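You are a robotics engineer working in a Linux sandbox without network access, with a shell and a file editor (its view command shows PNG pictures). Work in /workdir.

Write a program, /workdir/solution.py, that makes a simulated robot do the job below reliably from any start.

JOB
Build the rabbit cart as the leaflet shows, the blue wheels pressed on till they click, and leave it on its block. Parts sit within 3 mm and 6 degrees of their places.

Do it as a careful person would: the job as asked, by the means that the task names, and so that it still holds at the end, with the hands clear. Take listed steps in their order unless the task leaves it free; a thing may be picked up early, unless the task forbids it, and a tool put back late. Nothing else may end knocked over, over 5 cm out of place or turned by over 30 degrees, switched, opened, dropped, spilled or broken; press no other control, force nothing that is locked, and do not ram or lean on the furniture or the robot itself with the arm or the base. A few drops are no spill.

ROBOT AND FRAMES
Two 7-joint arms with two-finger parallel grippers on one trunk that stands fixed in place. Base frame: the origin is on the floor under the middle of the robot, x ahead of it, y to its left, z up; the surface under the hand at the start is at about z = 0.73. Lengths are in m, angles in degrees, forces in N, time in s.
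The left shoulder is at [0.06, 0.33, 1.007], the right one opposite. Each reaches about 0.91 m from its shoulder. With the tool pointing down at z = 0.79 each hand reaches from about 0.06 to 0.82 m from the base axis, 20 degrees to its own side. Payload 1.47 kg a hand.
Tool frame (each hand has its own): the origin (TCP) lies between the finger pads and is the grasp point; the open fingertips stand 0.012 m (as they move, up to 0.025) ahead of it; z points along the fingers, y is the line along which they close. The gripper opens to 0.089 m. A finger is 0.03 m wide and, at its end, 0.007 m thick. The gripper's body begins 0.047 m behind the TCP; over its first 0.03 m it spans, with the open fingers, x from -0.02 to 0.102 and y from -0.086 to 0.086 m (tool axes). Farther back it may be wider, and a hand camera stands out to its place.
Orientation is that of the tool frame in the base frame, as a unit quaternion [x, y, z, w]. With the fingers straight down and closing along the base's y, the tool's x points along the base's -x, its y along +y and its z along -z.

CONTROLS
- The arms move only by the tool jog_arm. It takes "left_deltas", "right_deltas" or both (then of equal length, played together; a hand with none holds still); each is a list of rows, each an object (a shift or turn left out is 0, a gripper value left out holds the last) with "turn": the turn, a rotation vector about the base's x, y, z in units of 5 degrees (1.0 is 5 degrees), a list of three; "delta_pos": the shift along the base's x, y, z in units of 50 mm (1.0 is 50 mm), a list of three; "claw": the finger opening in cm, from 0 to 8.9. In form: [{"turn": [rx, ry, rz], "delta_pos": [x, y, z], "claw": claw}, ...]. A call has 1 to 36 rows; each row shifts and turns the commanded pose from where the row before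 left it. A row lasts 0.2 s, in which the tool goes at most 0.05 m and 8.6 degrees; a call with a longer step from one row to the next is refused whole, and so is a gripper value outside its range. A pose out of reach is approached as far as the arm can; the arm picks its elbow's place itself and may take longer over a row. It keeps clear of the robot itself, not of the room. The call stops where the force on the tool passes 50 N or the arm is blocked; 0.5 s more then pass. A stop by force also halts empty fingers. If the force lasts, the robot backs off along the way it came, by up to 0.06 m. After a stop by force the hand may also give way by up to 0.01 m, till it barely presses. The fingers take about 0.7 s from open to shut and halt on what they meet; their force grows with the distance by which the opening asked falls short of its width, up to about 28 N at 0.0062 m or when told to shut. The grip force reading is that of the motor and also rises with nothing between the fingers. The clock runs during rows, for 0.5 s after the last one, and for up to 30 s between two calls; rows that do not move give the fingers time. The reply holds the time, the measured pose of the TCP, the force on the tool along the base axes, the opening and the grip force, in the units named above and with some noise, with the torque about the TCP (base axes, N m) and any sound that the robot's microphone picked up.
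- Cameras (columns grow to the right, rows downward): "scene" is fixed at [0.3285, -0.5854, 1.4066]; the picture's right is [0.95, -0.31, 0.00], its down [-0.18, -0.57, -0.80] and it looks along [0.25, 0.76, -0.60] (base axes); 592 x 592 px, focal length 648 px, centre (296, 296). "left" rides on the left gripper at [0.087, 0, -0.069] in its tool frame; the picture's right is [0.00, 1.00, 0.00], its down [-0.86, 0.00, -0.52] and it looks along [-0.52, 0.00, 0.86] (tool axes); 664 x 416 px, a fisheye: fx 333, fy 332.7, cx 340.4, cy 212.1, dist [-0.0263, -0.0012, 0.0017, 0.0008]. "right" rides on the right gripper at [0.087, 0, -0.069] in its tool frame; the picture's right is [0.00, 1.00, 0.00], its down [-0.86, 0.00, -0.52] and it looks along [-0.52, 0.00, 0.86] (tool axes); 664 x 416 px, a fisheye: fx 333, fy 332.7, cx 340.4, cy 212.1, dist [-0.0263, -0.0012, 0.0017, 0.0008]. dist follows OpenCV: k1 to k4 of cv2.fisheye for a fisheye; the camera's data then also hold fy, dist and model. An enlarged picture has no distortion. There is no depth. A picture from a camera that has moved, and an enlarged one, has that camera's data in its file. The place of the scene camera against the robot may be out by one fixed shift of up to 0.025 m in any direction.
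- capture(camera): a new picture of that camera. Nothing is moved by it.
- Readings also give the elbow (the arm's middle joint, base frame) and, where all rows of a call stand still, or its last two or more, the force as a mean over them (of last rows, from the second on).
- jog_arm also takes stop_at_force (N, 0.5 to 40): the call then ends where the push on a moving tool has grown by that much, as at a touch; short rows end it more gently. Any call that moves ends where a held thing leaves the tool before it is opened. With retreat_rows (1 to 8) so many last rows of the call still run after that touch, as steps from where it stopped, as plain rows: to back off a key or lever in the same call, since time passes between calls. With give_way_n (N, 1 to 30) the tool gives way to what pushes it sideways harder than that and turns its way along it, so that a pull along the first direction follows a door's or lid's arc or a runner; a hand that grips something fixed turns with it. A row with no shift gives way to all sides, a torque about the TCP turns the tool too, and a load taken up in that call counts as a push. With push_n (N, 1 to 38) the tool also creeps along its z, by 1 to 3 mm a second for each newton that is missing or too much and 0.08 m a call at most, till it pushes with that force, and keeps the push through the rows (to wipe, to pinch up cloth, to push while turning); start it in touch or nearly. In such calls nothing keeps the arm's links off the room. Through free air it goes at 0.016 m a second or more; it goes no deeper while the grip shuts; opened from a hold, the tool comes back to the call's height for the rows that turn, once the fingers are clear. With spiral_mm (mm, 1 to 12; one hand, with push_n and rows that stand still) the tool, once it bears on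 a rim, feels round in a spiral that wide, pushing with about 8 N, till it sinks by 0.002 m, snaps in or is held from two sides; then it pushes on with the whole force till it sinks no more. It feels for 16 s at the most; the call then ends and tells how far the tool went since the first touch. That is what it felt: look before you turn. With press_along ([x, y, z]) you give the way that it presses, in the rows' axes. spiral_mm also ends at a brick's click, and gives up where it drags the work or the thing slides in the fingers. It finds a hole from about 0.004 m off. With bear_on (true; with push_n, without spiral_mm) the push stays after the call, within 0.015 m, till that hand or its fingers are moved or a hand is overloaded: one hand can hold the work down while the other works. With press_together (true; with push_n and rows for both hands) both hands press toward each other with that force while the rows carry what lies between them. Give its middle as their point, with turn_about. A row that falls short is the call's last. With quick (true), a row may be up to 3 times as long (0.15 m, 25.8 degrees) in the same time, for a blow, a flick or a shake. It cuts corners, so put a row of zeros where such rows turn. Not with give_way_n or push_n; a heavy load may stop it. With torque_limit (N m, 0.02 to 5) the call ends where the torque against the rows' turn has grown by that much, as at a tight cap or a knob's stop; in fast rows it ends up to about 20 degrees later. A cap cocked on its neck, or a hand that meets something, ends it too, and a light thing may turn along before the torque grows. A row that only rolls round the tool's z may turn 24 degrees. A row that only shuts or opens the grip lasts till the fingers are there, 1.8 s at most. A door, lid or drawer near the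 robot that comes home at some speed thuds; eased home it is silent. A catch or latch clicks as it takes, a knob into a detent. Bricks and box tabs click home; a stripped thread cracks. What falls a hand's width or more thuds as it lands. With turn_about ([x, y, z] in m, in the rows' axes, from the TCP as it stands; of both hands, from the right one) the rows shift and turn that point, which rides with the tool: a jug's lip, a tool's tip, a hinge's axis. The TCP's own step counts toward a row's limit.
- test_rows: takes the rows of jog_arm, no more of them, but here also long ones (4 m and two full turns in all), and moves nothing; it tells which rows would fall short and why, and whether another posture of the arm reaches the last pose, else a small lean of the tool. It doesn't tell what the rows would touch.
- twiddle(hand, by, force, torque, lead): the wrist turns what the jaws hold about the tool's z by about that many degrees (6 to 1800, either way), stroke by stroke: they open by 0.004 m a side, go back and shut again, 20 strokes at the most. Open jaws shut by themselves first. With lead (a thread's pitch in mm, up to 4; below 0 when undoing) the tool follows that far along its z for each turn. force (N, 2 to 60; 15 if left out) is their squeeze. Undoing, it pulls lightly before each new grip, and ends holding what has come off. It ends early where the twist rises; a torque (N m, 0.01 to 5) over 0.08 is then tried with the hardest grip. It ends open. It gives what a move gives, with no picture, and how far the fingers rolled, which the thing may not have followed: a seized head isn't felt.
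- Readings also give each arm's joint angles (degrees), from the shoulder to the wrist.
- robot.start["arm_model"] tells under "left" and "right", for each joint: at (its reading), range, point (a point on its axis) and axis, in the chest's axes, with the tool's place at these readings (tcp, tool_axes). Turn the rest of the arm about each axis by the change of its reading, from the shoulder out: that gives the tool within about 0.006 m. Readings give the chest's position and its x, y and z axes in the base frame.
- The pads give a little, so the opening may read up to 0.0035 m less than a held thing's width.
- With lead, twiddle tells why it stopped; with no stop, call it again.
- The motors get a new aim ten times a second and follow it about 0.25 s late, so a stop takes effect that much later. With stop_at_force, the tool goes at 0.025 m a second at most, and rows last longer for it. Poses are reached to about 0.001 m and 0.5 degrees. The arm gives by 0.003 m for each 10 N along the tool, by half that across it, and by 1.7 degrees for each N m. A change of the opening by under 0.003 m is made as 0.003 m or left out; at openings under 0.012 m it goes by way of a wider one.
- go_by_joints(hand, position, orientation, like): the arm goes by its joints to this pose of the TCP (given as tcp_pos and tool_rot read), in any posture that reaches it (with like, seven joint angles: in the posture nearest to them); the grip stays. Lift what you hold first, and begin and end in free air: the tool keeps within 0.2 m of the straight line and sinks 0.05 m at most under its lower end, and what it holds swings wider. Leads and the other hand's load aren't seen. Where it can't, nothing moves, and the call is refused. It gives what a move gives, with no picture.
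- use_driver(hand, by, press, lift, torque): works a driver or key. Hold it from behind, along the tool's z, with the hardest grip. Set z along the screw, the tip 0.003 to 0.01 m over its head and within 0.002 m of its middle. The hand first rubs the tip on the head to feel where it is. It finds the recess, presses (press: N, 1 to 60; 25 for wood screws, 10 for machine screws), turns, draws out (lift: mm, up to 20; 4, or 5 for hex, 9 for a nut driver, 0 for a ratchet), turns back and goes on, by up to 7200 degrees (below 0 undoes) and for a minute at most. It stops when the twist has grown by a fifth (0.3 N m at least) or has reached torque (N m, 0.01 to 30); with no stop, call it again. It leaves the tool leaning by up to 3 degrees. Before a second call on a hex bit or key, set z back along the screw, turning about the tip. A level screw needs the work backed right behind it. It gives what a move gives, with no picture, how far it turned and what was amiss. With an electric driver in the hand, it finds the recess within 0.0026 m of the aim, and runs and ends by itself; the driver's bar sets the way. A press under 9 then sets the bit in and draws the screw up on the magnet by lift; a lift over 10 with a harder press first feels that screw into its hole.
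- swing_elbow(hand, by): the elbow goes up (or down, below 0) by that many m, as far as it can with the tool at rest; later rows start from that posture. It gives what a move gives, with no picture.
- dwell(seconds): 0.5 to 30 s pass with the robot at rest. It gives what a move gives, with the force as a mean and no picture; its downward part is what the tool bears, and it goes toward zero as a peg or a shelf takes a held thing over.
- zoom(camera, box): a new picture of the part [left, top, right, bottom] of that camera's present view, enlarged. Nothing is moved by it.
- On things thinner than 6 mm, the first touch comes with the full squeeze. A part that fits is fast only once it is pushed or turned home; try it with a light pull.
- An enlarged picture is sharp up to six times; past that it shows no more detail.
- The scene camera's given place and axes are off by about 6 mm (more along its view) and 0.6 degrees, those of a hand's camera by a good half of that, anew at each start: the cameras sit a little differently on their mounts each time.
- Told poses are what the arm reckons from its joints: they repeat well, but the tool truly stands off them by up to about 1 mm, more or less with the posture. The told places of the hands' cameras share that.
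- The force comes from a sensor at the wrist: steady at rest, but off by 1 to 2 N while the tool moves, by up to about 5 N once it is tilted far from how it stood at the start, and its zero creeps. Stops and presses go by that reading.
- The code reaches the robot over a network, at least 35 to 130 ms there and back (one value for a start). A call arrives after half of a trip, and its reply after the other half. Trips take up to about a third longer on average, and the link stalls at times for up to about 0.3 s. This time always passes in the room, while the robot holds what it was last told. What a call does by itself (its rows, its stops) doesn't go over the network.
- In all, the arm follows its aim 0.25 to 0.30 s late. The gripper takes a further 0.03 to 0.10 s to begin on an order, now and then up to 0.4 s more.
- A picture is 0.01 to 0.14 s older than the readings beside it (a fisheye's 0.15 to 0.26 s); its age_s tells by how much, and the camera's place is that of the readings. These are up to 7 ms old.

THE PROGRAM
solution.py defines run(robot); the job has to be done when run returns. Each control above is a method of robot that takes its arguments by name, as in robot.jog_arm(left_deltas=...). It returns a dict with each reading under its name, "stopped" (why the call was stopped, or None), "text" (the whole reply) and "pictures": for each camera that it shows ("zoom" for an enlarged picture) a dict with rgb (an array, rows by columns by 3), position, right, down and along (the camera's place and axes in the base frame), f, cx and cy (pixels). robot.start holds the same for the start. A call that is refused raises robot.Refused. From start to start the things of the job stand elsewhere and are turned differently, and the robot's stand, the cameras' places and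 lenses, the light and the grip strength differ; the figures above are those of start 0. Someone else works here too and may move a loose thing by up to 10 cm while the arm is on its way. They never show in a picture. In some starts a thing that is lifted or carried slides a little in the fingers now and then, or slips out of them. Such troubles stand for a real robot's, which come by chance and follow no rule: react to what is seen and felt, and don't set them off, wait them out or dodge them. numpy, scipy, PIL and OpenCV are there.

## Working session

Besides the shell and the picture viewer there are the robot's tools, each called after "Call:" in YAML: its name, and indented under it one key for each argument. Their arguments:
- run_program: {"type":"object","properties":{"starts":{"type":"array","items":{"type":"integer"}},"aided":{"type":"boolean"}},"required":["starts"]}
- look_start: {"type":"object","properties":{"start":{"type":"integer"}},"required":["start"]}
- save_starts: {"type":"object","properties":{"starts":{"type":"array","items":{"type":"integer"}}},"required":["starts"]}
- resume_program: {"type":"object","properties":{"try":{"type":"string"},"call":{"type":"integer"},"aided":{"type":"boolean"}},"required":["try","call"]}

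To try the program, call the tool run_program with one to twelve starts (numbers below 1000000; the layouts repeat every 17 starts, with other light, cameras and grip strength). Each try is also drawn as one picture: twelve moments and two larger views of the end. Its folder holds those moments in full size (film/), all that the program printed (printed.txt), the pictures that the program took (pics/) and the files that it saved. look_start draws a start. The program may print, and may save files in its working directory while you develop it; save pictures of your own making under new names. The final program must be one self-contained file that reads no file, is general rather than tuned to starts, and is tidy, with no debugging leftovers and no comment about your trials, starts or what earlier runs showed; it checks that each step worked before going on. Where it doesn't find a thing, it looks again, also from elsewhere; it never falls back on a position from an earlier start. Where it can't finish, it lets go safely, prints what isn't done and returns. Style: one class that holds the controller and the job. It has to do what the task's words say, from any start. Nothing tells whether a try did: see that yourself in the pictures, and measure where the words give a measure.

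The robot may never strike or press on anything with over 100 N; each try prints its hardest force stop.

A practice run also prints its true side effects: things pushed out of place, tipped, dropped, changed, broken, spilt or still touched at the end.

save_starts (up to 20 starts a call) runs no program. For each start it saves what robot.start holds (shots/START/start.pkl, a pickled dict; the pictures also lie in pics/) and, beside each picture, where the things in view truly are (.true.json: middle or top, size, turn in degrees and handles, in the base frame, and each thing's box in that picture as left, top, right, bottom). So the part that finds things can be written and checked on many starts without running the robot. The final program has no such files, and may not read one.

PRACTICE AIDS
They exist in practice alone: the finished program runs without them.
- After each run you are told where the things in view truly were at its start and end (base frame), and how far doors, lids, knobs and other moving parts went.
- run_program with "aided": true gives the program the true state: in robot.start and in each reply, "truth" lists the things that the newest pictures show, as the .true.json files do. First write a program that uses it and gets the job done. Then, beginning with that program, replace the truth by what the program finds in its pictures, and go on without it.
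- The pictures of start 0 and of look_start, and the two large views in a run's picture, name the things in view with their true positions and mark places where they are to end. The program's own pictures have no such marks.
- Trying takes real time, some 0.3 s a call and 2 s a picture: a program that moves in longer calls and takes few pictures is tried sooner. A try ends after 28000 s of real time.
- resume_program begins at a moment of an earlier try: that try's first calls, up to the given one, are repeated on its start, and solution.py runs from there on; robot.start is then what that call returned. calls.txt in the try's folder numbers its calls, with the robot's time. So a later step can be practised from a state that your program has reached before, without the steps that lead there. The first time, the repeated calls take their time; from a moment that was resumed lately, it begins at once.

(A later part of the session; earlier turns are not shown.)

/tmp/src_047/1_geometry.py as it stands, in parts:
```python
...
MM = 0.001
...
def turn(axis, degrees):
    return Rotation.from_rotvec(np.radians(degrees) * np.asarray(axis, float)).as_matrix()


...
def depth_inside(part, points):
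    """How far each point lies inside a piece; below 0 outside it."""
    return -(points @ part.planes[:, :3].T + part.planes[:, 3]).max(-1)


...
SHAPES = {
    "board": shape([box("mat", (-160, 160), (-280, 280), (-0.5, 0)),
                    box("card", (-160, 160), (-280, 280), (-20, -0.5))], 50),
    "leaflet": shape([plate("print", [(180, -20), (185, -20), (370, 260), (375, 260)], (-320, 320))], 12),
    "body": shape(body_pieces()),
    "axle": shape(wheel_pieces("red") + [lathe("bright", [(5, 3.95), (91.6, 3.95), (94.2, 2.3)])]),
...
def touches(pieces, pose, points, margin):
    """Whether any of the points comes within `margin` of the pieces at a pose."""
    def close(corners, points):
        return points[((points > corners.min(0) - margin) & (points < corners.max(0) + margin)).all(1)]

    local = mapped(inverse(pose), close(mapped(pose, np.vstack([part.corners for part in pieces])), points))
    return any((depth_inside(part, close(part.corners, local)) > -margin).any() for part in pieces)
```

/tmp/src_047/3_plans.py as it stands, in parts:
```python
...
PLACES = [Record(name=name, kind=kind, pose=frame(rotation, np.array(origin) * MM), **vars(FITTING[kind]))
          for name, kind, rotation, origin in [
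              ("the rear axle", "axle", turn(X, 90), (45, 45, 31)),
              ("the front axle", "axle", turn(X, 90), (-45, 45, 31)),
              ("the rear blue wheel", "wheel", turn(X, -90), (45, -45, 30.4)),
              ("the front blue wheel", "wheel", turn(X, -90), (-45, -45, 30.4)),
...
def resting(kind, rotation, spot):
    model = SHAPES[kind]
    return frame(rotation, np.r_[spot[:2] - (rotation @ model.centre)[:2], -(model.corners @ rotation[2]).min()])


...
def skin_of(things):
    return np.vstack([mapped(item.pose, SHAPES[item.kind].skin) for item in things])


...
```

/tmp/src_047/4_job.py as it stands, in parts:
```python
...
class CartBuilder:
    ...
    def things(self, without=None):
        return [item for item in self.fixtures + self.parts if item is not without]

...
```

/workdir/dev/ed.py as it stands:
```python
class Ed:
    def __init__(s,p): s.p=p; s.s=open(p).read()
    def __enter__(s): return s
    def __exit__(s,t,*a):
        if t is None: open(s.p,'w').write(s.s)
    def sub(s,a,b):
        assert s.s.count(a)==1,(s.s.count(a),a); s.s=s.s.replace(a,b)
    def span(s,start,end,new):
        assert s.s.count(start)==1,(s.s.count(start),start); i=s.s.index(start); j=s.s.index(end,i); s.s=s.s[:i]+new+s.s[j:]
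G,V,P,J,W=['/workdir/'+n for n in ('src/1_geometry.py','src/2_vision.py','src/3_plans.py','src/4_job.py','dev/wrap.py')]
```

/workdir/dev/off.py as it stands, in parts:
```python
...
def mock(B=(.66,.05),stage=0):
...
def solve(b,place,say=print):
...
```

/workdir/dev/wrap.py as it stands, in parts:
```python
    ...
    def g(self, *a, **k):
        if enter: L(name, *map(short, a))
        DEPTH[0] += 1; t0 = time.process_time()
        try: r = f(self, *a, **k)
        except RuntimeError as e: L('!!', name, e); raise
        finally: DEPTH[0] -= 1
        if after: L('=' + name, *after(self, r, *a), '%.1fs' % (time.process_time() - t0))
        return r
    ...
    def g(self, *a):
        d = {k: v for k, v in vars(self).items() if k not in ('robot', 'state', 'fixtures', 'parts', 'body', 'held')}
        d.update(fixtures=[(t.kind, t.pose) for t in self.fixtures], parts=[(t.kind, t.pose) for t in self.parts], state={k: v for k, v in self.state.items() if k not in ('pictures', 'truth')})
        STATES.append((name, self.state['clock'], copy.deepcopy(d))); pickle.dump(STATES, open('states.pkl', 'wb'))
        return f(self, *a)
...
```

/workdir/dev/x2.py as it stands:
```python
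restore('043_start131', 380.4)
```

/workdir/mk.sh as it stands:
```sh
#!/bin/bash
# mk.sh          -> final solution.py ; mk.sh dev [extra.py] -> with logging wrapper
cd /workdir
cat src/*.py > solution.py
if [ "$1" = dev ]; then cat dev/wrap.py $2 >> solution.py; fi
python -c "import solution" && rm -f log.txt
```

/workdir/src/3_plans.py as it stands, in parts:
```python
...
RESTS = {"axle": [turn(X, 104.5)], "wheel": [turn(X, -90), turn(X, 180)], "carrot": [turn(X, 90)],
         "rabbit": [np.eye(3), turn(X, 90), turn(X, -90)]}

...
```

Call:
resume_program:
  try: "043_start131"
  call: 240

```text
start 131: the program ran to its end; ended at 569 s after 114 calls; force stops 0; side effects: none; picture: runs/048_start131/film.png
truly, at the start (base frame, m): red wheel axle middle [0.51, 0.255, 0.775], turned 90.0 degrees; wooden carrot middle [0.6, -0.19, 0.787], turned -90.0 degrees; red wheel axle middle [0.51, 0.11, 0.775], turned 90.0 degrees; wooden carrot middle [0.675, -0.19, 0.787], turned -90.0 degrees; rabbit driver middle [0.511, -0.145, 0.796], turned -90.0 degrees; blue wheel middle [0.51, -0.011, 0.775], turned -64.0 degrees; blue wheel middle [0.51, -0.076, 0.775], turned -64.0 degrees; cart body middle [0.66, 0.05, 0.798], turned -90.0 degrees; cart board middle [0.615, 0.05, 0.757], turned -90.0 degrees
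truly, at the end (base frame, m): red wheel axle middle [0.615, 0.052, 0.78], turned -172.0 degrees; wooden carrot middle [0.698, 0.035, 0.833], turned -90.0 degrees; red wheel axle middle [0.705, 0.051, 0.78], turned -173.0 degrees; wooden carrot middle [0.698, 0.065, 0.833], turned -90.0 degrees; rabbit driver middle [0.63, 0.05, 0.846], turned -90.0 degrees; blue wheel middle [0.704, 0.005, 0.78], turned 0.0 degrees; blue wheel middle [0.615, 0.006, 0.78], turned 2.0 degrees; cart body middle [0.66, 0.05, 0.798], turned -90.0 degrees; cart board middle [0.615, 0.05, 0.757], turned -90.0 degrees; cart leaflet middle [0.926, 0.132, 0.863], turned -97.0 degrees
The rabbit cart is built.
clock 569.0 cpu 48 wall 505 looks 35 MB 292
```

```bash
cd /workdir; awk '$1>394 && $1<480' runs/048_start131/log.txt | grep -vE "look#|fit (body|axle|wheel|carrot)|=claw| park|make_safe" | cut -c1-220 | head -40
```

```text
 397.4   =travel right [ -50. -330.  180.](h90 l50,-0) e [-0.  -0.   0.1] [-0.1  0.1  0.1] F [-0.  -0.1  0. ]  0.0s
 398.3  fit rabbit agree 0.07/320 d [-0.4 -1.3 -0.1] [-0.4  0.8  0.2]
 398.3  fit rabbit agree 0.24/326 d [-1.8 -2.8  0. ] [0.6 1.9 2.6]
 398.3  fit rabbit agree 0.07/320 d [-0.4 -1.3 -0.1] [-0.4  0.8  0.2]
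 398.3  fit rabbit agree 0.24/326 d [-1.8 -2.8  0. ] [0.6 1.9 2.6]
 398.3  search rabbit  rabbit [  -9.5 -150.1   -0.1] z[-0.1  0.2 57.3] x[57.3  1.   0.1] 7.9s
 398.3 =survey 
 398.3 fit_part the rabbit
 398.3  choose the rabbit
 398.3   =direct_plan right plan rabbit (0, -1, 200) cost 0.2 pad [-17.7   0.   57.5] tool [ -12.7 -149.9   60.1] (h1 l0,-20) -> (h0 l-0,-20) goal rabbit [15.4 -0.1 49.8] z[-0.   0.1 57.3] x[57.3  0.   0. ] 1.1s
 413.4  =travel left [ 15.4 160.1 110. ](h-90 l-60,-0) e [0.2 0.1 0. ] [-0.   0.  -0.4] F [-0.9 -0.6 -0.4]  0.0s
 413.4  pick plan rabbit (0, -1, 200) cost 0.2 pad [-17.7   0.   57.5] tool [ -12.7 -149.9   60.1] (h1 l0,-20) -> (h0 l-0,-20)
 422.9    =feel True e [-0.5 -0.2  0.4] [-0.2 -0.2  0.1] F [-0.2  0.   0. ]  0.0s
 422.9   =travel right [ -12.7 -149.9  105.1](h1 l0,-20) e [-0.5 -0.2  0.4] [-0.2 -0.2  0.1] F [-0.2  0.   0. ]  0.1s
 422.9   fit rabbit agree 0.92/261 d [-0.4 -0.6  0.4] [-0.4  0.5  0.4]
 427.9   =feel True e [ 0.4 -0.1  0.4] [-0.2  0.3  0.1] F [-0.2 -0.1 -0.2]  0.0s
 427.9   =settle e [ 0.4 -0.1  0.4] [-0.2  0.3  0.1] F [-0.2 -0.1 -0.2]  0.0s
 429.8  insert the rabbit ('left', 'right')
 429.8   lift
 437.7    =feel True e [0.8 0.5 0.2] [ 0.2 -0.  -0.2] F [-0.4 -0.2 -0.1]  0.0s
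 437.7   =travel right [ 12.7  -0.1 176.3](h-0 l-0,-20) e [0.8 0.5 0.2] [ 0.2 -0.  -0.2] F [-0.4 -0.2 -0.1]  0.2s
 437.7    fit rabbit agree 0.18/200 d [-0.9  0.2 -0.2] [0.1 0.7 0.4]
 437.7    fit rabbit agree 0.22/232 d [-6.9  0.8 -0.5] [0.7 8.3 0.8]
 437.7    search rabbit near rabbit [24.1  1.4 88.3] z[-10.8  -0.   56.3] x[56.3  0.3 10.8] 4.1s
 437.7   =watch_entry {'gap': 38.48, 'miss': 8.94, 'angle': 10.89} grip [-20.9  -0.6  86.3] [  9.4  -0.2 -56.5] body [45.2  0.  -0.1] z[ 0.1 -0.  57.3] x[57.3 -0.  -0.1] 5.9s
 445.9    =feel True e [-0.7 -0.3  0.3] [ 0.1 -0.1  0. ] F [-0.1 -0.3 -0.1]  0.0s
 447.1    =settle e [-0.8 -0.3  0.6] [ 0.1 -0.3  0. ] F [-0.2 -0.2 -0.1]  0.0s
 447.1     fit rabbit agree 0.72/462 d [-0.  -0.1 -0.2] [-0.1  0.1 -0.1]
 447.1    =watch_entry {'gap': 24.45, 'miss': 0.61, 'angle': 0.24} grip [-20.9  -0.5  86.6] [  9.5  -0.3 -56.5] body [45.2 -0.2 -0.2] z[ 0.   0.1 57.3] x[57.3  0.  -0. ] 1.6s
 447.1   =line_up 24 {'gap': 24.45, 'miss': 0.61, 'angle': 0.24} 1.6s
 450.3    stopped: stopped in row 4 (right hand): the force on the tool changed by as much as was asked; the 
 450.3   =feel False e [ 0.5  0.4 19.8] [0. 0. 0.] F [-0.1 -0.1  0.5] STOP 0.0s
 450.3   feel_for_slot the rabbit
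 456.2    stopped: stopped in row 2 (right hand): it sank and bears again, or is held from two sides; the com
 456.2    fit rabbit agree 0.65/400 d [-0.1  0.5  0.3] [ 0.4 -0.1  0.2]
 456.2    fit rabbit agree 0.62/410 d [-0.1  0.7  0.3] [ 0.6 -0.1  0.1]
 456.2   =watch_entry {'gap': -0.18, 'miss': 0.4, 'angle': 1.46} grip [-21.   -0.9  86.3] [  9.4   0.1 -56.5] body [45.   0.1 -0.2] z[ 0.1  0.1 57.3] x[57.3 -0.2 -0.1] 2.1s
 456.2   let_go
 462.4  fit rabbit agree 0.84/704 d [-0.1 -0.1  0.3] [-1.4  0.  -0.2]
 462.4 fit_part the first carrot
```

```bash
cd /workdir; awk '$2>588 && $2<595' runs/043_start131/calls.txt; echo "restore('043_start131', 592.4)" > dev/x2.py; ./mk.sh dev dev/x2.py
```

```text
327 590.3 s jog_arm
328 591.2 s go_by_joints
329 592.4 s jog_arm
330 593.7 s jog_arm
331 593.8 s zoom
```

Call:
resume_program:
  try: "043_start131"
  call: 329

```text
start 131: the program ran to its end; ended at 1648 s after 382 calls; force stops 0; side effects: none; picture: runs/049_start131/film.png
truly, at the start (base frame, m): red wheel axle middle [0.51, 0.255, 0.775], turned 90.0 degrees; wooden carrot middle [0.6, -0.19, 0.787], turned -90.0 degrees; red wheel axle middle [0.51, 0.11, 0.775], turned 90.0 degrees; wooden carrot middle [0.675, -0.19, 0.787], turned -90.0 degrees; rabbit driver middle [0.511, -0.145, 0.796], turned -90.0 degrees; blue wheel middle [0.51, -0.011, 0.775], turned -64.0 degrees; blue wheel middle [0.51, -0.076, 0.775], turned -64.0 degrees; cart body middle [0.66, 0.05, 0.798], turned -90.0 degrees; cart board middle [0.615, 0.05, 0.757], turned -90.0 degrees
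truly, at the end (base frame, m): red wheel axle middle [0.615, 0.051, 0.78], turned -37.0 degrees; wooden carrot middle [0.6, -0.19, 0.787], turned -90.0 degrees; red wheel axle middle [0.705, 0.051, 0.78], turned -34.0 degrees; wooden carrot middle [0.675, -0.19, 0.787], turned -90.0 degrees; rabbit driver middle [0.631, -0.069, 0.772], turned -100.0 degrees; blue wheel middle [0.705, 0.005, 0.78], turned 0.0 degrees; blue wheel middle [0.615, 0.005, 0.78], turned 2.0 degrees; cart body middle [0.66, 0.05, 0.798], turned -90.0 degrees; cart board middle [0.615, 0.05, 0.757], turned -90.0 degrees; cart leaflet middle [0.926, 0.132, 0.863], turned -97.0 degrees
Mishap: the rabbit lies where it cannot be gripped.
Mishap: the rabbit lies where it cannot be gripped.
Mishap: the rabbit lies where it cannot be gripped.
Mishap: the rabbit lies where it cannot be gripped.
Not done: the rabbit, the first carrot, the second carrot.
clock 1647.7 cpu 405 wall 2140 looks 64 MB 331
```

```bash
cd /workdir; awk '$1>600 && $1<760' runs/049_start131/log.txt | grep -vE "fit (body|axle|wheel|carrot)|=claw| park|make_safe|=travel left|330" | cut -c1-230 | head -70
```

```text
 604.9  look#2 right f317 located [ 0.3  0.1 -0.1]
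 607.5  look#3 right f318 located [-0.1  0.1 -0.1]
 611.3  fit rabbit agree 0.04/338 d [ 0.4 -0.   0.3] [ 0.3 -0.4  0. ]
 611.3  fit rabbit agree 0.08/331 d [ 1.  -0.3  3.8] [ 2.5 -4.6  1.4]
 611.3  fit rabbit agree 0.04/338 d [ 0.4 -0.   0.3] [ 0.3 -0.4  0. ]
 611.3  fit rabbit agree 0.08/331 d [ 1.  -0.3  3.8] [ 2.5 -4.6  1.4]
 611.3  search rabbit  rabbit [  30.5 -149.9   44.3] z[ 50.9   0.5 -26.4] x[-26.4  -0.2 -50.9] 7.8s
 611.3 =survey 
 611.3 fit_part the rabbit
 611.3  choose the rabbit
 611.3   =direct_plan None None goal None 1.0s
 611.3   =detour_plan right plan rabbit (0, -1, 300) cost 0.2 pad [-41.8   0.   -8.7] tool [  72.7 -149.5   37.5] (h1 l0,-3) -> (h1 l0,-3) goal rabbit [ -50.8 -150.4   44.4] z[ 50.9   0.5 -26.4] x[-26.4  -0.2 -50.9] 20.0s
 611.3   pick plan rabbit (0, -1, 300) cost 0.2 pad [-41.8   0.   -8.7] tool [  72.7 -149.5   37.5] (h1 l0,-3) -> (h1 l0,-3)
 650.4     =feel True e [ 0.1 -0.2 -0.5] [ 0.3  0.1 -0.3] F [-0.4  0.1  0.1]  0.0s
 650.4    =travel right [  72.7 -149.5   82.5](h1 l0,-3) e [ 0.1 -0.2 -0.5] [ 0.3  0.1 -0.3] F [-0.4  0.1  0.1]  0.1s
 650.4    look#4 right f529 located [-0.2 -0.3 -0.1]
 650.4    fit rabbit agree 0.88/317 d [-0.4  0.1 -0.1] [-0.6 -1.1 -0.2]
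 655.3    =feel True e [-0.3  0.1  0.2] [-0.1 -0.   0.2] F [-0.4  0.   0.2]  0.0s
 655.3    =settle e [-0.3  0.1  0.2] [-0.1 -0.   0.2] F [-0.4  0.   0.2]  0.0s
 657.2   lift
 659.1   set_down [ -50.8 -150.4   44.4](h-180 l1,-63)
 665.1     =feel True e [-0.4 -0.5  1.1] [ 0.1 -0.3  0.1] F [-0.4  0.1  0.1]  0.0s
 665.1    =travel right [  -8.9 -149.7   52.9](h0 l1,-2) e [-0.4 -0.5  1.1] [ 0.1 -0.3  0.1] F [-0.4  0.1  0.1]  0.1s
 665.1    look#5 right f414 located [-0.1 -0.   0.2]
 665.1    fit rabbit agree 0.72/157 d [-0.1 -0.3 -0.2] [-0.3 -0.7  1.1]
 668.5     stopped: stopped in row 4 (right hand): the force on the tool changed by as much as was asked; the 
 668.5    =feel False e [-0.4  0.5  2.1] [ 0.   0.3 -0.2] F [-0.4  0.1  0.5] STOP 0.0s
 668.5    let_go
 671.8   look#6 right f444 located [0.2 0.  0.1]
 671.8   fit rabbit agree 0.90/322 d [-0.4  1.8 -0.5] [-0.3 -1.  -1.2]
 678.9   =direct_plan None None goal None 0.2s
 678.9   =detour_plan right plan rabbit (0, -1, 300) cost 0.2 pad [-41.8   0.   -8.7] tool [  -9.3 -148.6   40. ] (h-1 l-0,-3) -> (h-1 l-0,-3) goal rabbit [ -21.1 -119.3   44.2] z[ 51.2  -0.9 -25.7] x[-25.7   0.2 -51.2] 19.5s
 678.9   pick plan rabbit (0, -1, 300) cost 0.2 pad [-41.8   0.   -8.7] tool [  -9.3 -148.6   40. ] (h-1 l-0,-3) -> (h-1 l-0,-3)
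 707.6     =feel True e [ 0.3  0.3 -0.4] [-0.1 -0.   0.1] F [-0.4  0.3  0. ]  0.0s
 707.6    =travel right [  -9.3 -148.6   85. ](h-1 l-0,-3) e [ 0.3  0.3 -0.4] [-0.1 -0.   0.1] F [-0.4  0.3  0. ]  0.1s
 707.6    look#7 right f528 located [-0.3  0.2 -0.1]
 707.6    fit rabbit agree 0.90/331 d [-0.3  0.1 -2.6] [ 0.7 -2.8 -0.1]
 712.8    =feel True e [-0.3 -0.   0.4] [ 0.3  0.1 -0.3] F [0.  0.2 0.2]  0.0s
 712.8    =settle e [-0.3 -0.   0.4] [ 0.3  0.1 -0.3] F [0.  0.2 0.2]  0.0s
 714.6   lift
 716.6   set_down [ -21.1 -119.3   44.2](h179 l-1,-63)
 722.2     =feel True e [ 0.1 -0.   0.8] [-0.3  0.   0.1] F [-0.4  0.3  0.3]  0.0s
 722.2    =travel right [  21.  -120.    53.4](h-1 l-1,-0) e [ 0.1 -0.   0.8] [-0.3  0.   0.1] F [-0.4  0.3  0.3]  0.1s
 722.2    look#8 right f414 located [ 0.2 -0.1 -0. ]
 722.2    fit rabbit agree 0.78/214 d [-0.1  0.4 -0.5] [-0.7 -1.1  0.2]
 725.4     stopped: stopped in row 4 (right hand): the force on the tool changed by as much as was asked; the 
 725.4    =feel False e [-0.4  0.   4.7] [ 0.3 -0.1 -0.1] F [-0.3  0.2  0.5] STOP 0.0s
 725.4    let_go
 728.7   look#9 right f447 located [-0.1  0.1  0.2]
 728.7   fit rabbit agree 0.89/322 d [-1.1  0.3 -0.4] [-0.2 -1.4 -0. ]
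 735.8   =direct_plan None None goal None 0.1s
 735.8   =detour_plan right plan rabbit (0, -1, 290) cost 0.2 pad [-45.2   0.   -1.4] tool [  22.4 -119.8   42.8] (h-1 l-0,5) -> (h-1 l-0,5) goal rabbit [ -51.6 -149.2   43.7] z[ 51.8  -1.  -24.4] x[-24.4   0.3 -51.9] 19.4s
 735.8   pick plan rabbit (0, -1, 290) cost 0.2 pad [-45.2   0.   -1.4] tool [  22.4 -119.8   42.8] (h-1 l-0,5) -> (h-1 l-0,5)
```

```bash
cd /workdir; cat > /tmp/t8.py <<'EOF'
__name__='x'
exec(open('/workdir/dev/off.py').read())
m=SHAPES['rabbit']; g=np.stack(np.meshgrid(np.arange(-40,40,.5),[0],np.arange(0,95,.5)),-1).reshape(-1,3)*MM
inside=np.array([depth_inside(p,g)>0 for p in m.pieces]); com=g[inside.any(0)].mean(0); com2=(g[None]*inside[...,None]).sum((0,1))/inside.sum(); print('com',com*1000,com2*1000)
a=np.arange(-180,180,.5); h=np.array([-((m.corners-com)@turn(Y,t)[2]).min() for t in a])*1000
for i in range(len(a)):
    if h[i]<h[i-1] and h[i]<=h[(i+1)%len(a)]:
        l=i
        while h[(l-1)%len(a)]>=h[l%len(a)]-.03 and i-l<200 and not (h[(l-1)%len(a)]<h[l%len(a)] and h[l%len(a)]>h[i]+.2): l-=1
        r=i
        while h[(r+1)%len(a)]>=h[r%len(a)]-.03 and r-i<200 and not (h[(r+1)%len(a)]<h[r%len(a)] and h[r%len(a)]>h[i]+.2): r+=1
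        print('angle',a[i],'h %.1f'%h[i],'basin',a[l%len(a)],a[r%len(a)],'barriers %.1f %.1f'%(h[l%len(a)]-h[i],h[r%len(a)]-h[i]))
EOF
python /tmp/t8.py
```

```text
com [-1.92  0.   42.55] [-1.8   0.   41.93]
angle -79.0 h 26.6 basin -165.5 -8.5 barriers 25.4 16.4
angle 0.0 h 42.5 basin -8.5 13.5 barriers 0.5 1.2
angle 50.0 h 35.5 basin 13.5 68.5 barriers 8.3 1.6
angle 117.0 h 26.6 basin 68.5 -165.5 barriers 10.5 25.4
```

```bash
cd /workdir; cat > /tmp/e1.py <<'EOF'
exec(open('/workdir/dev/ed.py').read())
with Ed(P) as e:
    e.sub('"rabbit": [np.eye(3), turn(X, 90), turn(X, -90)]}','"rabbit": [np.eye(3), turn(Y, 50), turn(X, 90), turn(X, -90)]}')
EOF
python /tmp/e1.py; cat > /tmp/t1.py <<'EOF'
__name__='x'
exec(open('/workdir/dev/off.py').read())
ang=float(sys.argv[1])
for B in ((.66,.05),(.76,0),(.56,-.1)):
  for spot,yaw in (((-.05,-.15),0),((-.03,-.1),0),((-.05,-.12),35)):
    b=mock(B,5); part=b.parts[5]
    part.pose=resting('rabbit',turn(Z,yaw)@turn(Y,ang),np.array(spot))
    sk=skin_of([part])
    if any(touches(i.pieces,i.pose,sk,0) for i in b.things(part)[1:]): print('touch'); continue
    print(B,spot,yaw); solve(b,PLACES[5])
EOF
export OMP_NUM_THREADS=1; python /tmp/t1.py 50 > /tmp/a.txt 2>&1 & python /tmp/t1.py 117 2>&1 | sed -E 's/ +/ /g; s/pad \[[^]]*\] //; s/out \[0. 0. 0.\]//' | cut -c1-190; wait; echo; sed -E 's/ +/ /g; s/pad \[[^]]*\] //; s/out \[0. 0. 0.\]//' /tmp/a.txt | cut -c1-150
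```

```text
(0.66, 0.05) (-0.05, -0.15) 0
 detour right rabbit (0, -1, 270) cost 2.1 tool [ -42. -150. 35.] (h0 l0,27) -> (h0 l0,-40) goal [ -61. -105. 7.] z[0.8 0. 0.6]  29.6s 18
 direct right rabbit (0, -1, 210) cost 2.5 tool [ -19. -105. 49.] (h0 l0,20) -> (h0 l0,-30) goal [15. 0. 50.] z[0. 0. 1.]  0.2s 2
(0.66, 0.05) (-0.03, -0.1) 0
 detour right rabbit (0, -1, 300) cost 3.7 tool [ -40. -100. 43.] (h0 l0,-3) -> (h0 l0,-70) goal [ -61. -105. 7.] z[0.8 0. 0.6]  28.0s 11
 direct right rabbit (0, -1, 210) cost 2.5 tool [ -19. -105. 49.] (h0 l0,20) -> (h0 l0,-30) goal [15. 0. 50.] z[0. 0. 1.]  0.4s 2
(0.66, 0.05) (-0.05, -0.12) 35
 detour right rabbit (0, -1, 300) cost 2.7 tool [ -49. -119. 38.] (h35 l2,-2) -> (h0 l0,-70) goal [ -61. -105. 7.] z[0.8 0. 0.6]  29.7s 12
 direct right rabbit (0, -1, 210) cost 2.5 tool [ -19. -105. 49.] (h0 l0,20) -> (h0 l0,-30) goal [15. 0. 50.] z[0. 0. 1.]  0.3s 2
(0.76, 0) (-0.05, -0.15) 0
 detour right rabbit (0, -1, 280) cost 2.3 tool [ -44. -150. 36.] (h0 l0,17) -> (h0 l0,-50) goal [ -61. -105. 7.] z[0.8 0. 0.6]  31.0s 9
 direct right rabbit (0, -1, 220) cost 2.7 tool [ -21. -105. 50.] (h0 l0,10) -> (h0 l0,-40) goal [15. 0. 50.] z[0. 0. 1.]  0.3s 2
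(0.76, 0) (-0.03, -0.1) 0
 detour right rabbit (0, -1, 300) cost 3.7 tool [ -40. -100. 43.] (h0 l0,-3) -> (h0 l0,-70) goal [ -61. -105. 7.] z[0.8 0. 0.6]  25.5s 7
 direct right rabbit (0, -1, 220) cost 2.7 tool [ -21. -105. 50.] (h0 l0,10) -> (h0 l0,-40) goal [15. 0. 50.] z[0. 0. 1.]  0.2s 2
(0.76, 0) (-0.05, -0.12) 35
 detour right rabbit (0, -1, 300) cost 2.7 tool [ -49. -119. 38.] (h35 l2,-2) -> (h0 l0,-70) goal [ -61. -105. 7.] z[0.8 0. 0.6]  23.5s 6
 direct right rabbit (0, -1, 220) cost 2.7 tool [ -21. -105. 50.] (h0 l0,10) -> (h0 l0,-40) goal [15. 0. 50.] z[0. 0. 1.]  0.2s 2
(0.56, -0.1) (-0.05, -0.15) 0
 direct right rabbit (0, -1, 250) cost 10.3 tool [ -41. -150. 35.] (h0 l0,47) -> (h0 l0,-70) goal [15. 0. 50.] z[0. 0. 1.]  0.2s 2
(0.56, -0.1) (-0.03, -0.1) 0
 detour right rabbit (0, -1, 300) cost 3.7 tool [ -40. -100. 43.] (h0 l0,-3) -> (h0 l0,-70) goal [ 44. -120. 7.] z[0.8 0. 0.6]  24.6s 7
 direct right rabbit (0, -1, 210) cost 2.5 tool [ 86. -120. 49.] (h0 l0,20) -> (h0 l0,-30) goal [15. 0. 50.] z[0. 0. 1.]  0.3s 2
(0.56, -0.1) (-0.05, -0.12) 35
 detour right rabbit (0, -1, 300) cost 2.7 tool [ -49. -119. 38.] (h35 l2,-2) -> (h0 l0,-70) goal [ 44. -120. 7.] z[0.8 0. 0.6]  24.7s 8
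 direct right rabbit (0, -1, 210) cost 2.5 tool [ 86. -120. 49.] (h0 l0,20) -> (h0 l0,-30) goal [15. 0. 50.] z[0. 0. 1.]  0.2s 2

(0.66, 0.05) (-0.05, -0.15) 0
 direct right rabbit (0, -1, 210) cost 2.5 tool [ -44. -150. 49.] (h0 l0,20) -> (h0 l0,-30) goal [15. 0. 50.] z[0. 0. 1.]  1.4s 2
(0.66, 0.05) (-0.03, -0.1) 0
 direct right rabbit (0, -1, 220) cost 2.7 tool [ -26. -100. 50.] (h0 l0,10) -> (h0 l0,-40) goal [15. 0. 50.] z[0. 0. 1.]  0.3s 2
(0.66, 0.05) (-0.05, -0.12) 35
 direct right rabbit (0, -1, 220) cost 2.8 tool [ -47. -118. 50.] (h35 l-6,8) -> (h0 l0,-40) goal [15. 0. 50.] z[0. 0. 1.]  0.3s 2
(0.76, 0) (-0.05, -0.15) 0
 direct right rabbit (0, -1, 220) cost 2.7 tool [ -46. -150. 50.] (h0 l0,10) -> (h0 l0,-40) goal [15. 0. 50.] z[0. 0. 1.]  0.3s 2
(0.76, 0) (-0.03, -0.1) 0
 direct right rabbit (0, -1, 220) cost 2.7 tool [ -26. -100. 50.] (h0 l0,10) -> (h0 l0,-40) goal [15. 0. 50.] z[0. 0. 1.]  0.3s 2
(0.76, 0) (-0.05, -0.12) 35
 direct right rabbit (0, -1, 220) cost 2.8 tool [ -47. -118. 50.] (h35 l-6,8) -> (h0 l0,-40) goal [15. 0. 50.] z[0. 0. 1.]  0.3s 2
(0.56, -0.1) (-0.05, -0.15) 0
 direct right rabbit (0, -1, 210) cost 2.6 tool [ -44. -150. 49.] (h0 l0,20) -> (h0 l0,-30) goal [15. 0. 50.] z[0. 0. 1.]  0.3s 2
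(0.56, -0.1) (-0.03, -0.1) 0
 direct right rabbit (0, -1, 220) cost 2.7 tool [ -26. -100. 50.] (h0 l0,10) -> (h0 l0,-40) goal [15. 0. 50.] z[0. 0. 1.]  0.3s 2
(0.56, -0.1) (-0.05, -0.12) 35
 direct right rabbit (0, -1, 220) cost 2.8 tool [ -47. -118. 50.] (h35 l-6,8) -> (h0 l0,-40) goal [15. 0. 50.] z[0. 0. 1.]  0.3s 2
```

```bash
cd /workdir; for d in runs/037* runs/039* runs/040_start107 runs/043_start131; do awk -v d=$d '/pick plan rabbit \([1-9]/{p=1; print d, $1, $5,$6,$7,$8,$9; n=0; next} p&&/fit rabbit|!! |=claw (right|left) 0 |let_go/{n++; if(n<7){s=$0; gsub(/ +/," ",s); print "     ", substr(s,1,110)}} p&&/!! |let_go/{p=0}' $d/log.txt; done 2>/dev/null | head -120
```

```text
runs/037_start35 408.5 (7, -1, 300) cost 8.6
       435.2 fit rabbit agree 0.68/359 d [-0.1 -0.1 -0.4] [-0.1 -0.5 -0.1]
       435.2 fit rabbit agree 0.68/360 d [-0.1 -0.1 -0.4] [-0.2 -0.6 -0.1]
       444.0 =claw right 0 60.5 0.0s
       466.0 fit rabbit agree 0.62/395 d [-1. 0.3 0.8] [-0.3 -0. -0.2]
       466.0 fit rabbit agree 0.65/402 d [-1.3 0.3 0.9] [-2.6 -1.4 0.1]
       469.7 let_go
runs/037_start35 483.1 (1, -1, 130) cost 14.8
       490.7 fit rabbit agree 0.84/601 d [-0. 0. 0.1] [0.8 0.5 0.1]
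       496.9 =claw right 0 22.1 0.0s
       508.7 fit rabbit agree 0.75/158 d [ 0.2 -1. -0.6] [-1.3 -0.5 0.3]
       522.8 fit rabbit agree 0.78/412 d [ 0.2 0.9 -0.2] [ 0.4 -0.3 0.2]
       525.5 fit rabbit agree 0.80/418 d [-0.1 0.1 0.1] [-0. -0.1 0.2]
       529.5 fit rabbit agree 0.78/447 d [ 0.1 -0.9 3.1] [-0.3 0.3 0.3]
runs/039_start14 523.5 (1, 1, 230) cost 13.7
       528.6 fit rabbit agree 0.77/284 d [ 0.1 0.5 -2.3] [ 2.9 -5.8 -0.9]
       534.9 =claw right 0 22.4 0.0s
       543.8 fit rabbit agree 0.74/257 d [ 0.1 1.2 -0.5] [ 0. -0.4 0. ]
       549.5 fit rabbit agree 0.82/465 d [ 0.3 -0. 0. ] [-0.1 -0.6 0.1]
       560.5 fit rabbit agree 0.77/519 d [-1.3 3.4 0.4] [2.1 1.1 0.5]
       564.0 fit rabbit agree 0.81/472 d [-0.6 -0.5 -0.4] [-0.3 0.1 0.5]
runs/039_start2 633.9 (1, 1, 110) cost 13.5
       664.5 fit rabbit agree 0.81/442 d [-0.2 0.3 -0.8] [-0.3 -2.4 -0.5]
       674.6 =claw right 0 0.0 0.0s
       675.9 !! pick the fingers did not close on the rabbit as planned
runs/039_start2 695.5 (1, 1, 120) cost 12.0
       725.5 fit rabbit agree 0.81/401 d [-0.3 -0.2 -3.1] [-3.1 -1.4 0.1]
       733.2 =claw right 0 0.0 0.0s
       734.6 !! pick the fingers did not close on the rabbit as planned
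runs/039_start2 754.6 (7, -1, 120) cost 11.9
       779.9 fit rabbit agree 0.79/385 d [-0.2 -0. -1.1] [-0.5 -3.3 -0.2]
       788.4 =claw right 0 0.0 0.0s
       790.5 !! pick the fingers did not close on the rabbit as planned
runs/039_start5 1000.0 (2, 1, 90) cost 10.6
      1030.1 fit rabbit agree 0.55/319 d [-0.1 1. -1.8] [-0.6 -4.9 -1. ]
      1030.1 fit rabbit agree 0.60/323 d [-0.1 0.7 -2.6] [-0.8 -6. -1.2]
      1036.5 =claw right 0 22.0 0.0s
      1053.3 fit rabbit agree 0.17/151 d [-0.4 -0. -0.7] [ 0.8 0. -0.8]
      1053.3 fit rabbit agree 0.62/139 d [-0. 0.9 -1. ] [ 0.4 -0.5 -1.4]
      1056.9 let_go
runs/039_start5 1076.5 (1, 1, 130) cost 15.5
      1080.4 fit rabbit agree 0.83/585 d [0.1 0.5 0. ] [ 1.2 -0.3 0.1]
      1086.7 =claw left 0 21.6 0.0s
      1097.9 fit rabbit agree 0.60/211 d [-0.6 -1.8 0.9] [-0.4 0.6 0.2]
      1097.9 fit rabbit agree 0.78/209 d [-0.5 -1.8 1.2] [ 0.8 -0.5 -0.2]
      1112.8 fit rabbit agree 0.78/441 d [-0.5 -0.9 -0.2] [0.1 0.5 0. ]
      1132.8 fit rabbit agree 0.20/437 d [0.3 1.8 1.2] [ 2.3 -0.1 -0.4]
runs/039_start5 1162.7 (4, -1, 270) cost 10.9
      1200.9 fit rabbit agree 0.74/481 d [-0.8 -0.5 6.1] [-7. -2. -1.4]
      1209.1 =claw left 0 0.0 0.0s
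      1211.2 !! pick the fingers did not close on the rabbit as planned
runs/039_start5 1237.2 (8, -1, 100) cost 11.1
      1269.8 fit rabbit agree 0.63/484 d [-0. 0. 0.3] [-0.6 -0.2 -0.1]
      1269.8 fit rabbit agree 0.63/482 d [-0. 0. 0.3] [-0.6 -0.2 -0.1]
      1276.5 =claw left 0 69.6 0.0s
      1280.3 !! travel the rabbit slipped out of the fingers
runs/039_start9 466.4 (2, 1, 270) cost 7.3
       489.4 fit rabbit agree 0.79/548 d [-0. 0. -0.1] [ 0.1 -0.2 0. ]
       496.8 =claw right 0 22.0 0.0s
       502.8 !! travel the rabbit slipped out of the fingers
runs/039_start9 535.8 (1, 1, 230) cost 16.4
       542.9 fit rabbit agree 0.86/348 d [-0.1 0.1 -1.7] [-2.3 -1.1 -0. ]
       551.4 =claw right 0 22.0 0.0s
       562.0 fit rabbit agree 0.63/275 d [-0.1 -0.2 0.7] [0. 0.1 0.4]
       562.0 fit rabbit agree 0.85/265 d [-0.2 -0.4 3.4] [0.2 0.3 0.5]
       567.2 fit rabbit agree 0.79/508 d [ 0.1 0.2 -0.1] [0. 0. 0.]
       589.2 fit rabbit agree 0.79/526 d [ 1.2 -0.7 1.9] [-0.5 -0.8 0.6]
runs/040_start107 385.6 (1, 1, 240) cost 15.8
       404.2 fit rabbit agree 0.36/347 d [-0. 0.6 2.1] [-2.9 -0.9 0.4]
       404.2 fit rabbit agree 0.63/326 d [-0.1 0.4 -1.7] [-0.2 -6.6 0.1]
       411.9 =claw right 0 22.5 0.0s
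       421.5 fit rabbit agree 0.24/169 d [ 0.2 -0.1 0.2] [-0.4 -0.4 0.2]
       421.5 fit rabbit agree 0.78/172 d [-0.4 1.4 -0.9] [ 0.6 -1.1 2.9]
       427.7 fit rabbit agree 0.78/199 d [ 0.2 -0.1 0.7] [ 0.2 -0.1 0.1]
runs/043_start131 670.5 (2, 1, 120) cost 10.6
       713.9 fit rabbit agree 0.62/413 d [-0. 0.1 -0.4] [0.1 0.3 0. ]
       713.9 fit rabbit agree 0.63/413 d [-0.1 0.1 -0.6] [0.2 0.4 0. ]
       721.8 =claw right 0 22.1 0.0s
       734.8 fit rabbit agree 0.50/123 d [-0.3 0. -0.7] [ 0. 0.7 -0.2]
       734.8 fit rabbit agree 0.46/126 d [-0.4 0.5 -0.6] [-0. 0.5 0. ]
       738.2 let_go
runs/043_start131 754.2 (1, 1, 130) cost 15.1
       761.7 fit rabbit agree 0.84/564 d [-0. -0. -0.1] [-0.7 0.7 0. ]
       773.5 =claw left 0 22.1 0.0s
       784.6 fit rabbit agree 0.39/225 d [-1. -1.9 0.3] [-0.2 0.9 0.1]
       784.6 fit rabbit agree 0.85/226 d [-2. -1.6 0.4] [ 1.1 0.5 -0. ]
       789.2 fit rabbit agree 0.80/469 d [0.3 0.3 0. ] [-0.4 -0.1 -0.1]
       801.6 fit rabbit agree 0.79/498 d [-0.2 -0.2 -0.4] [-0.2 -0.1 -0.2]
```

```bash
cd /workdir; ls; cat mk.sh; wc -l src/*
```

```text
dev
mk.sh
pics
runs
shots
show_truth.py
solution.py
src
start0
#!/bin/bash
# mk.sh          -> final solution.py ; mk.sh dev [extra.py] -> with logging wrapper
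cd /workdir
cat src/*.py > solution.py
if [ "$1" = dev ]; then cat dev/wrap.py $2 >> solution.py; fi
python -c "import solution" && rm -f log.txt
  250 src/1_geometry.py
  348 src/2_vision.py
  176 src/3_plans.py
  858 src/4_job.py
 1632 total
```

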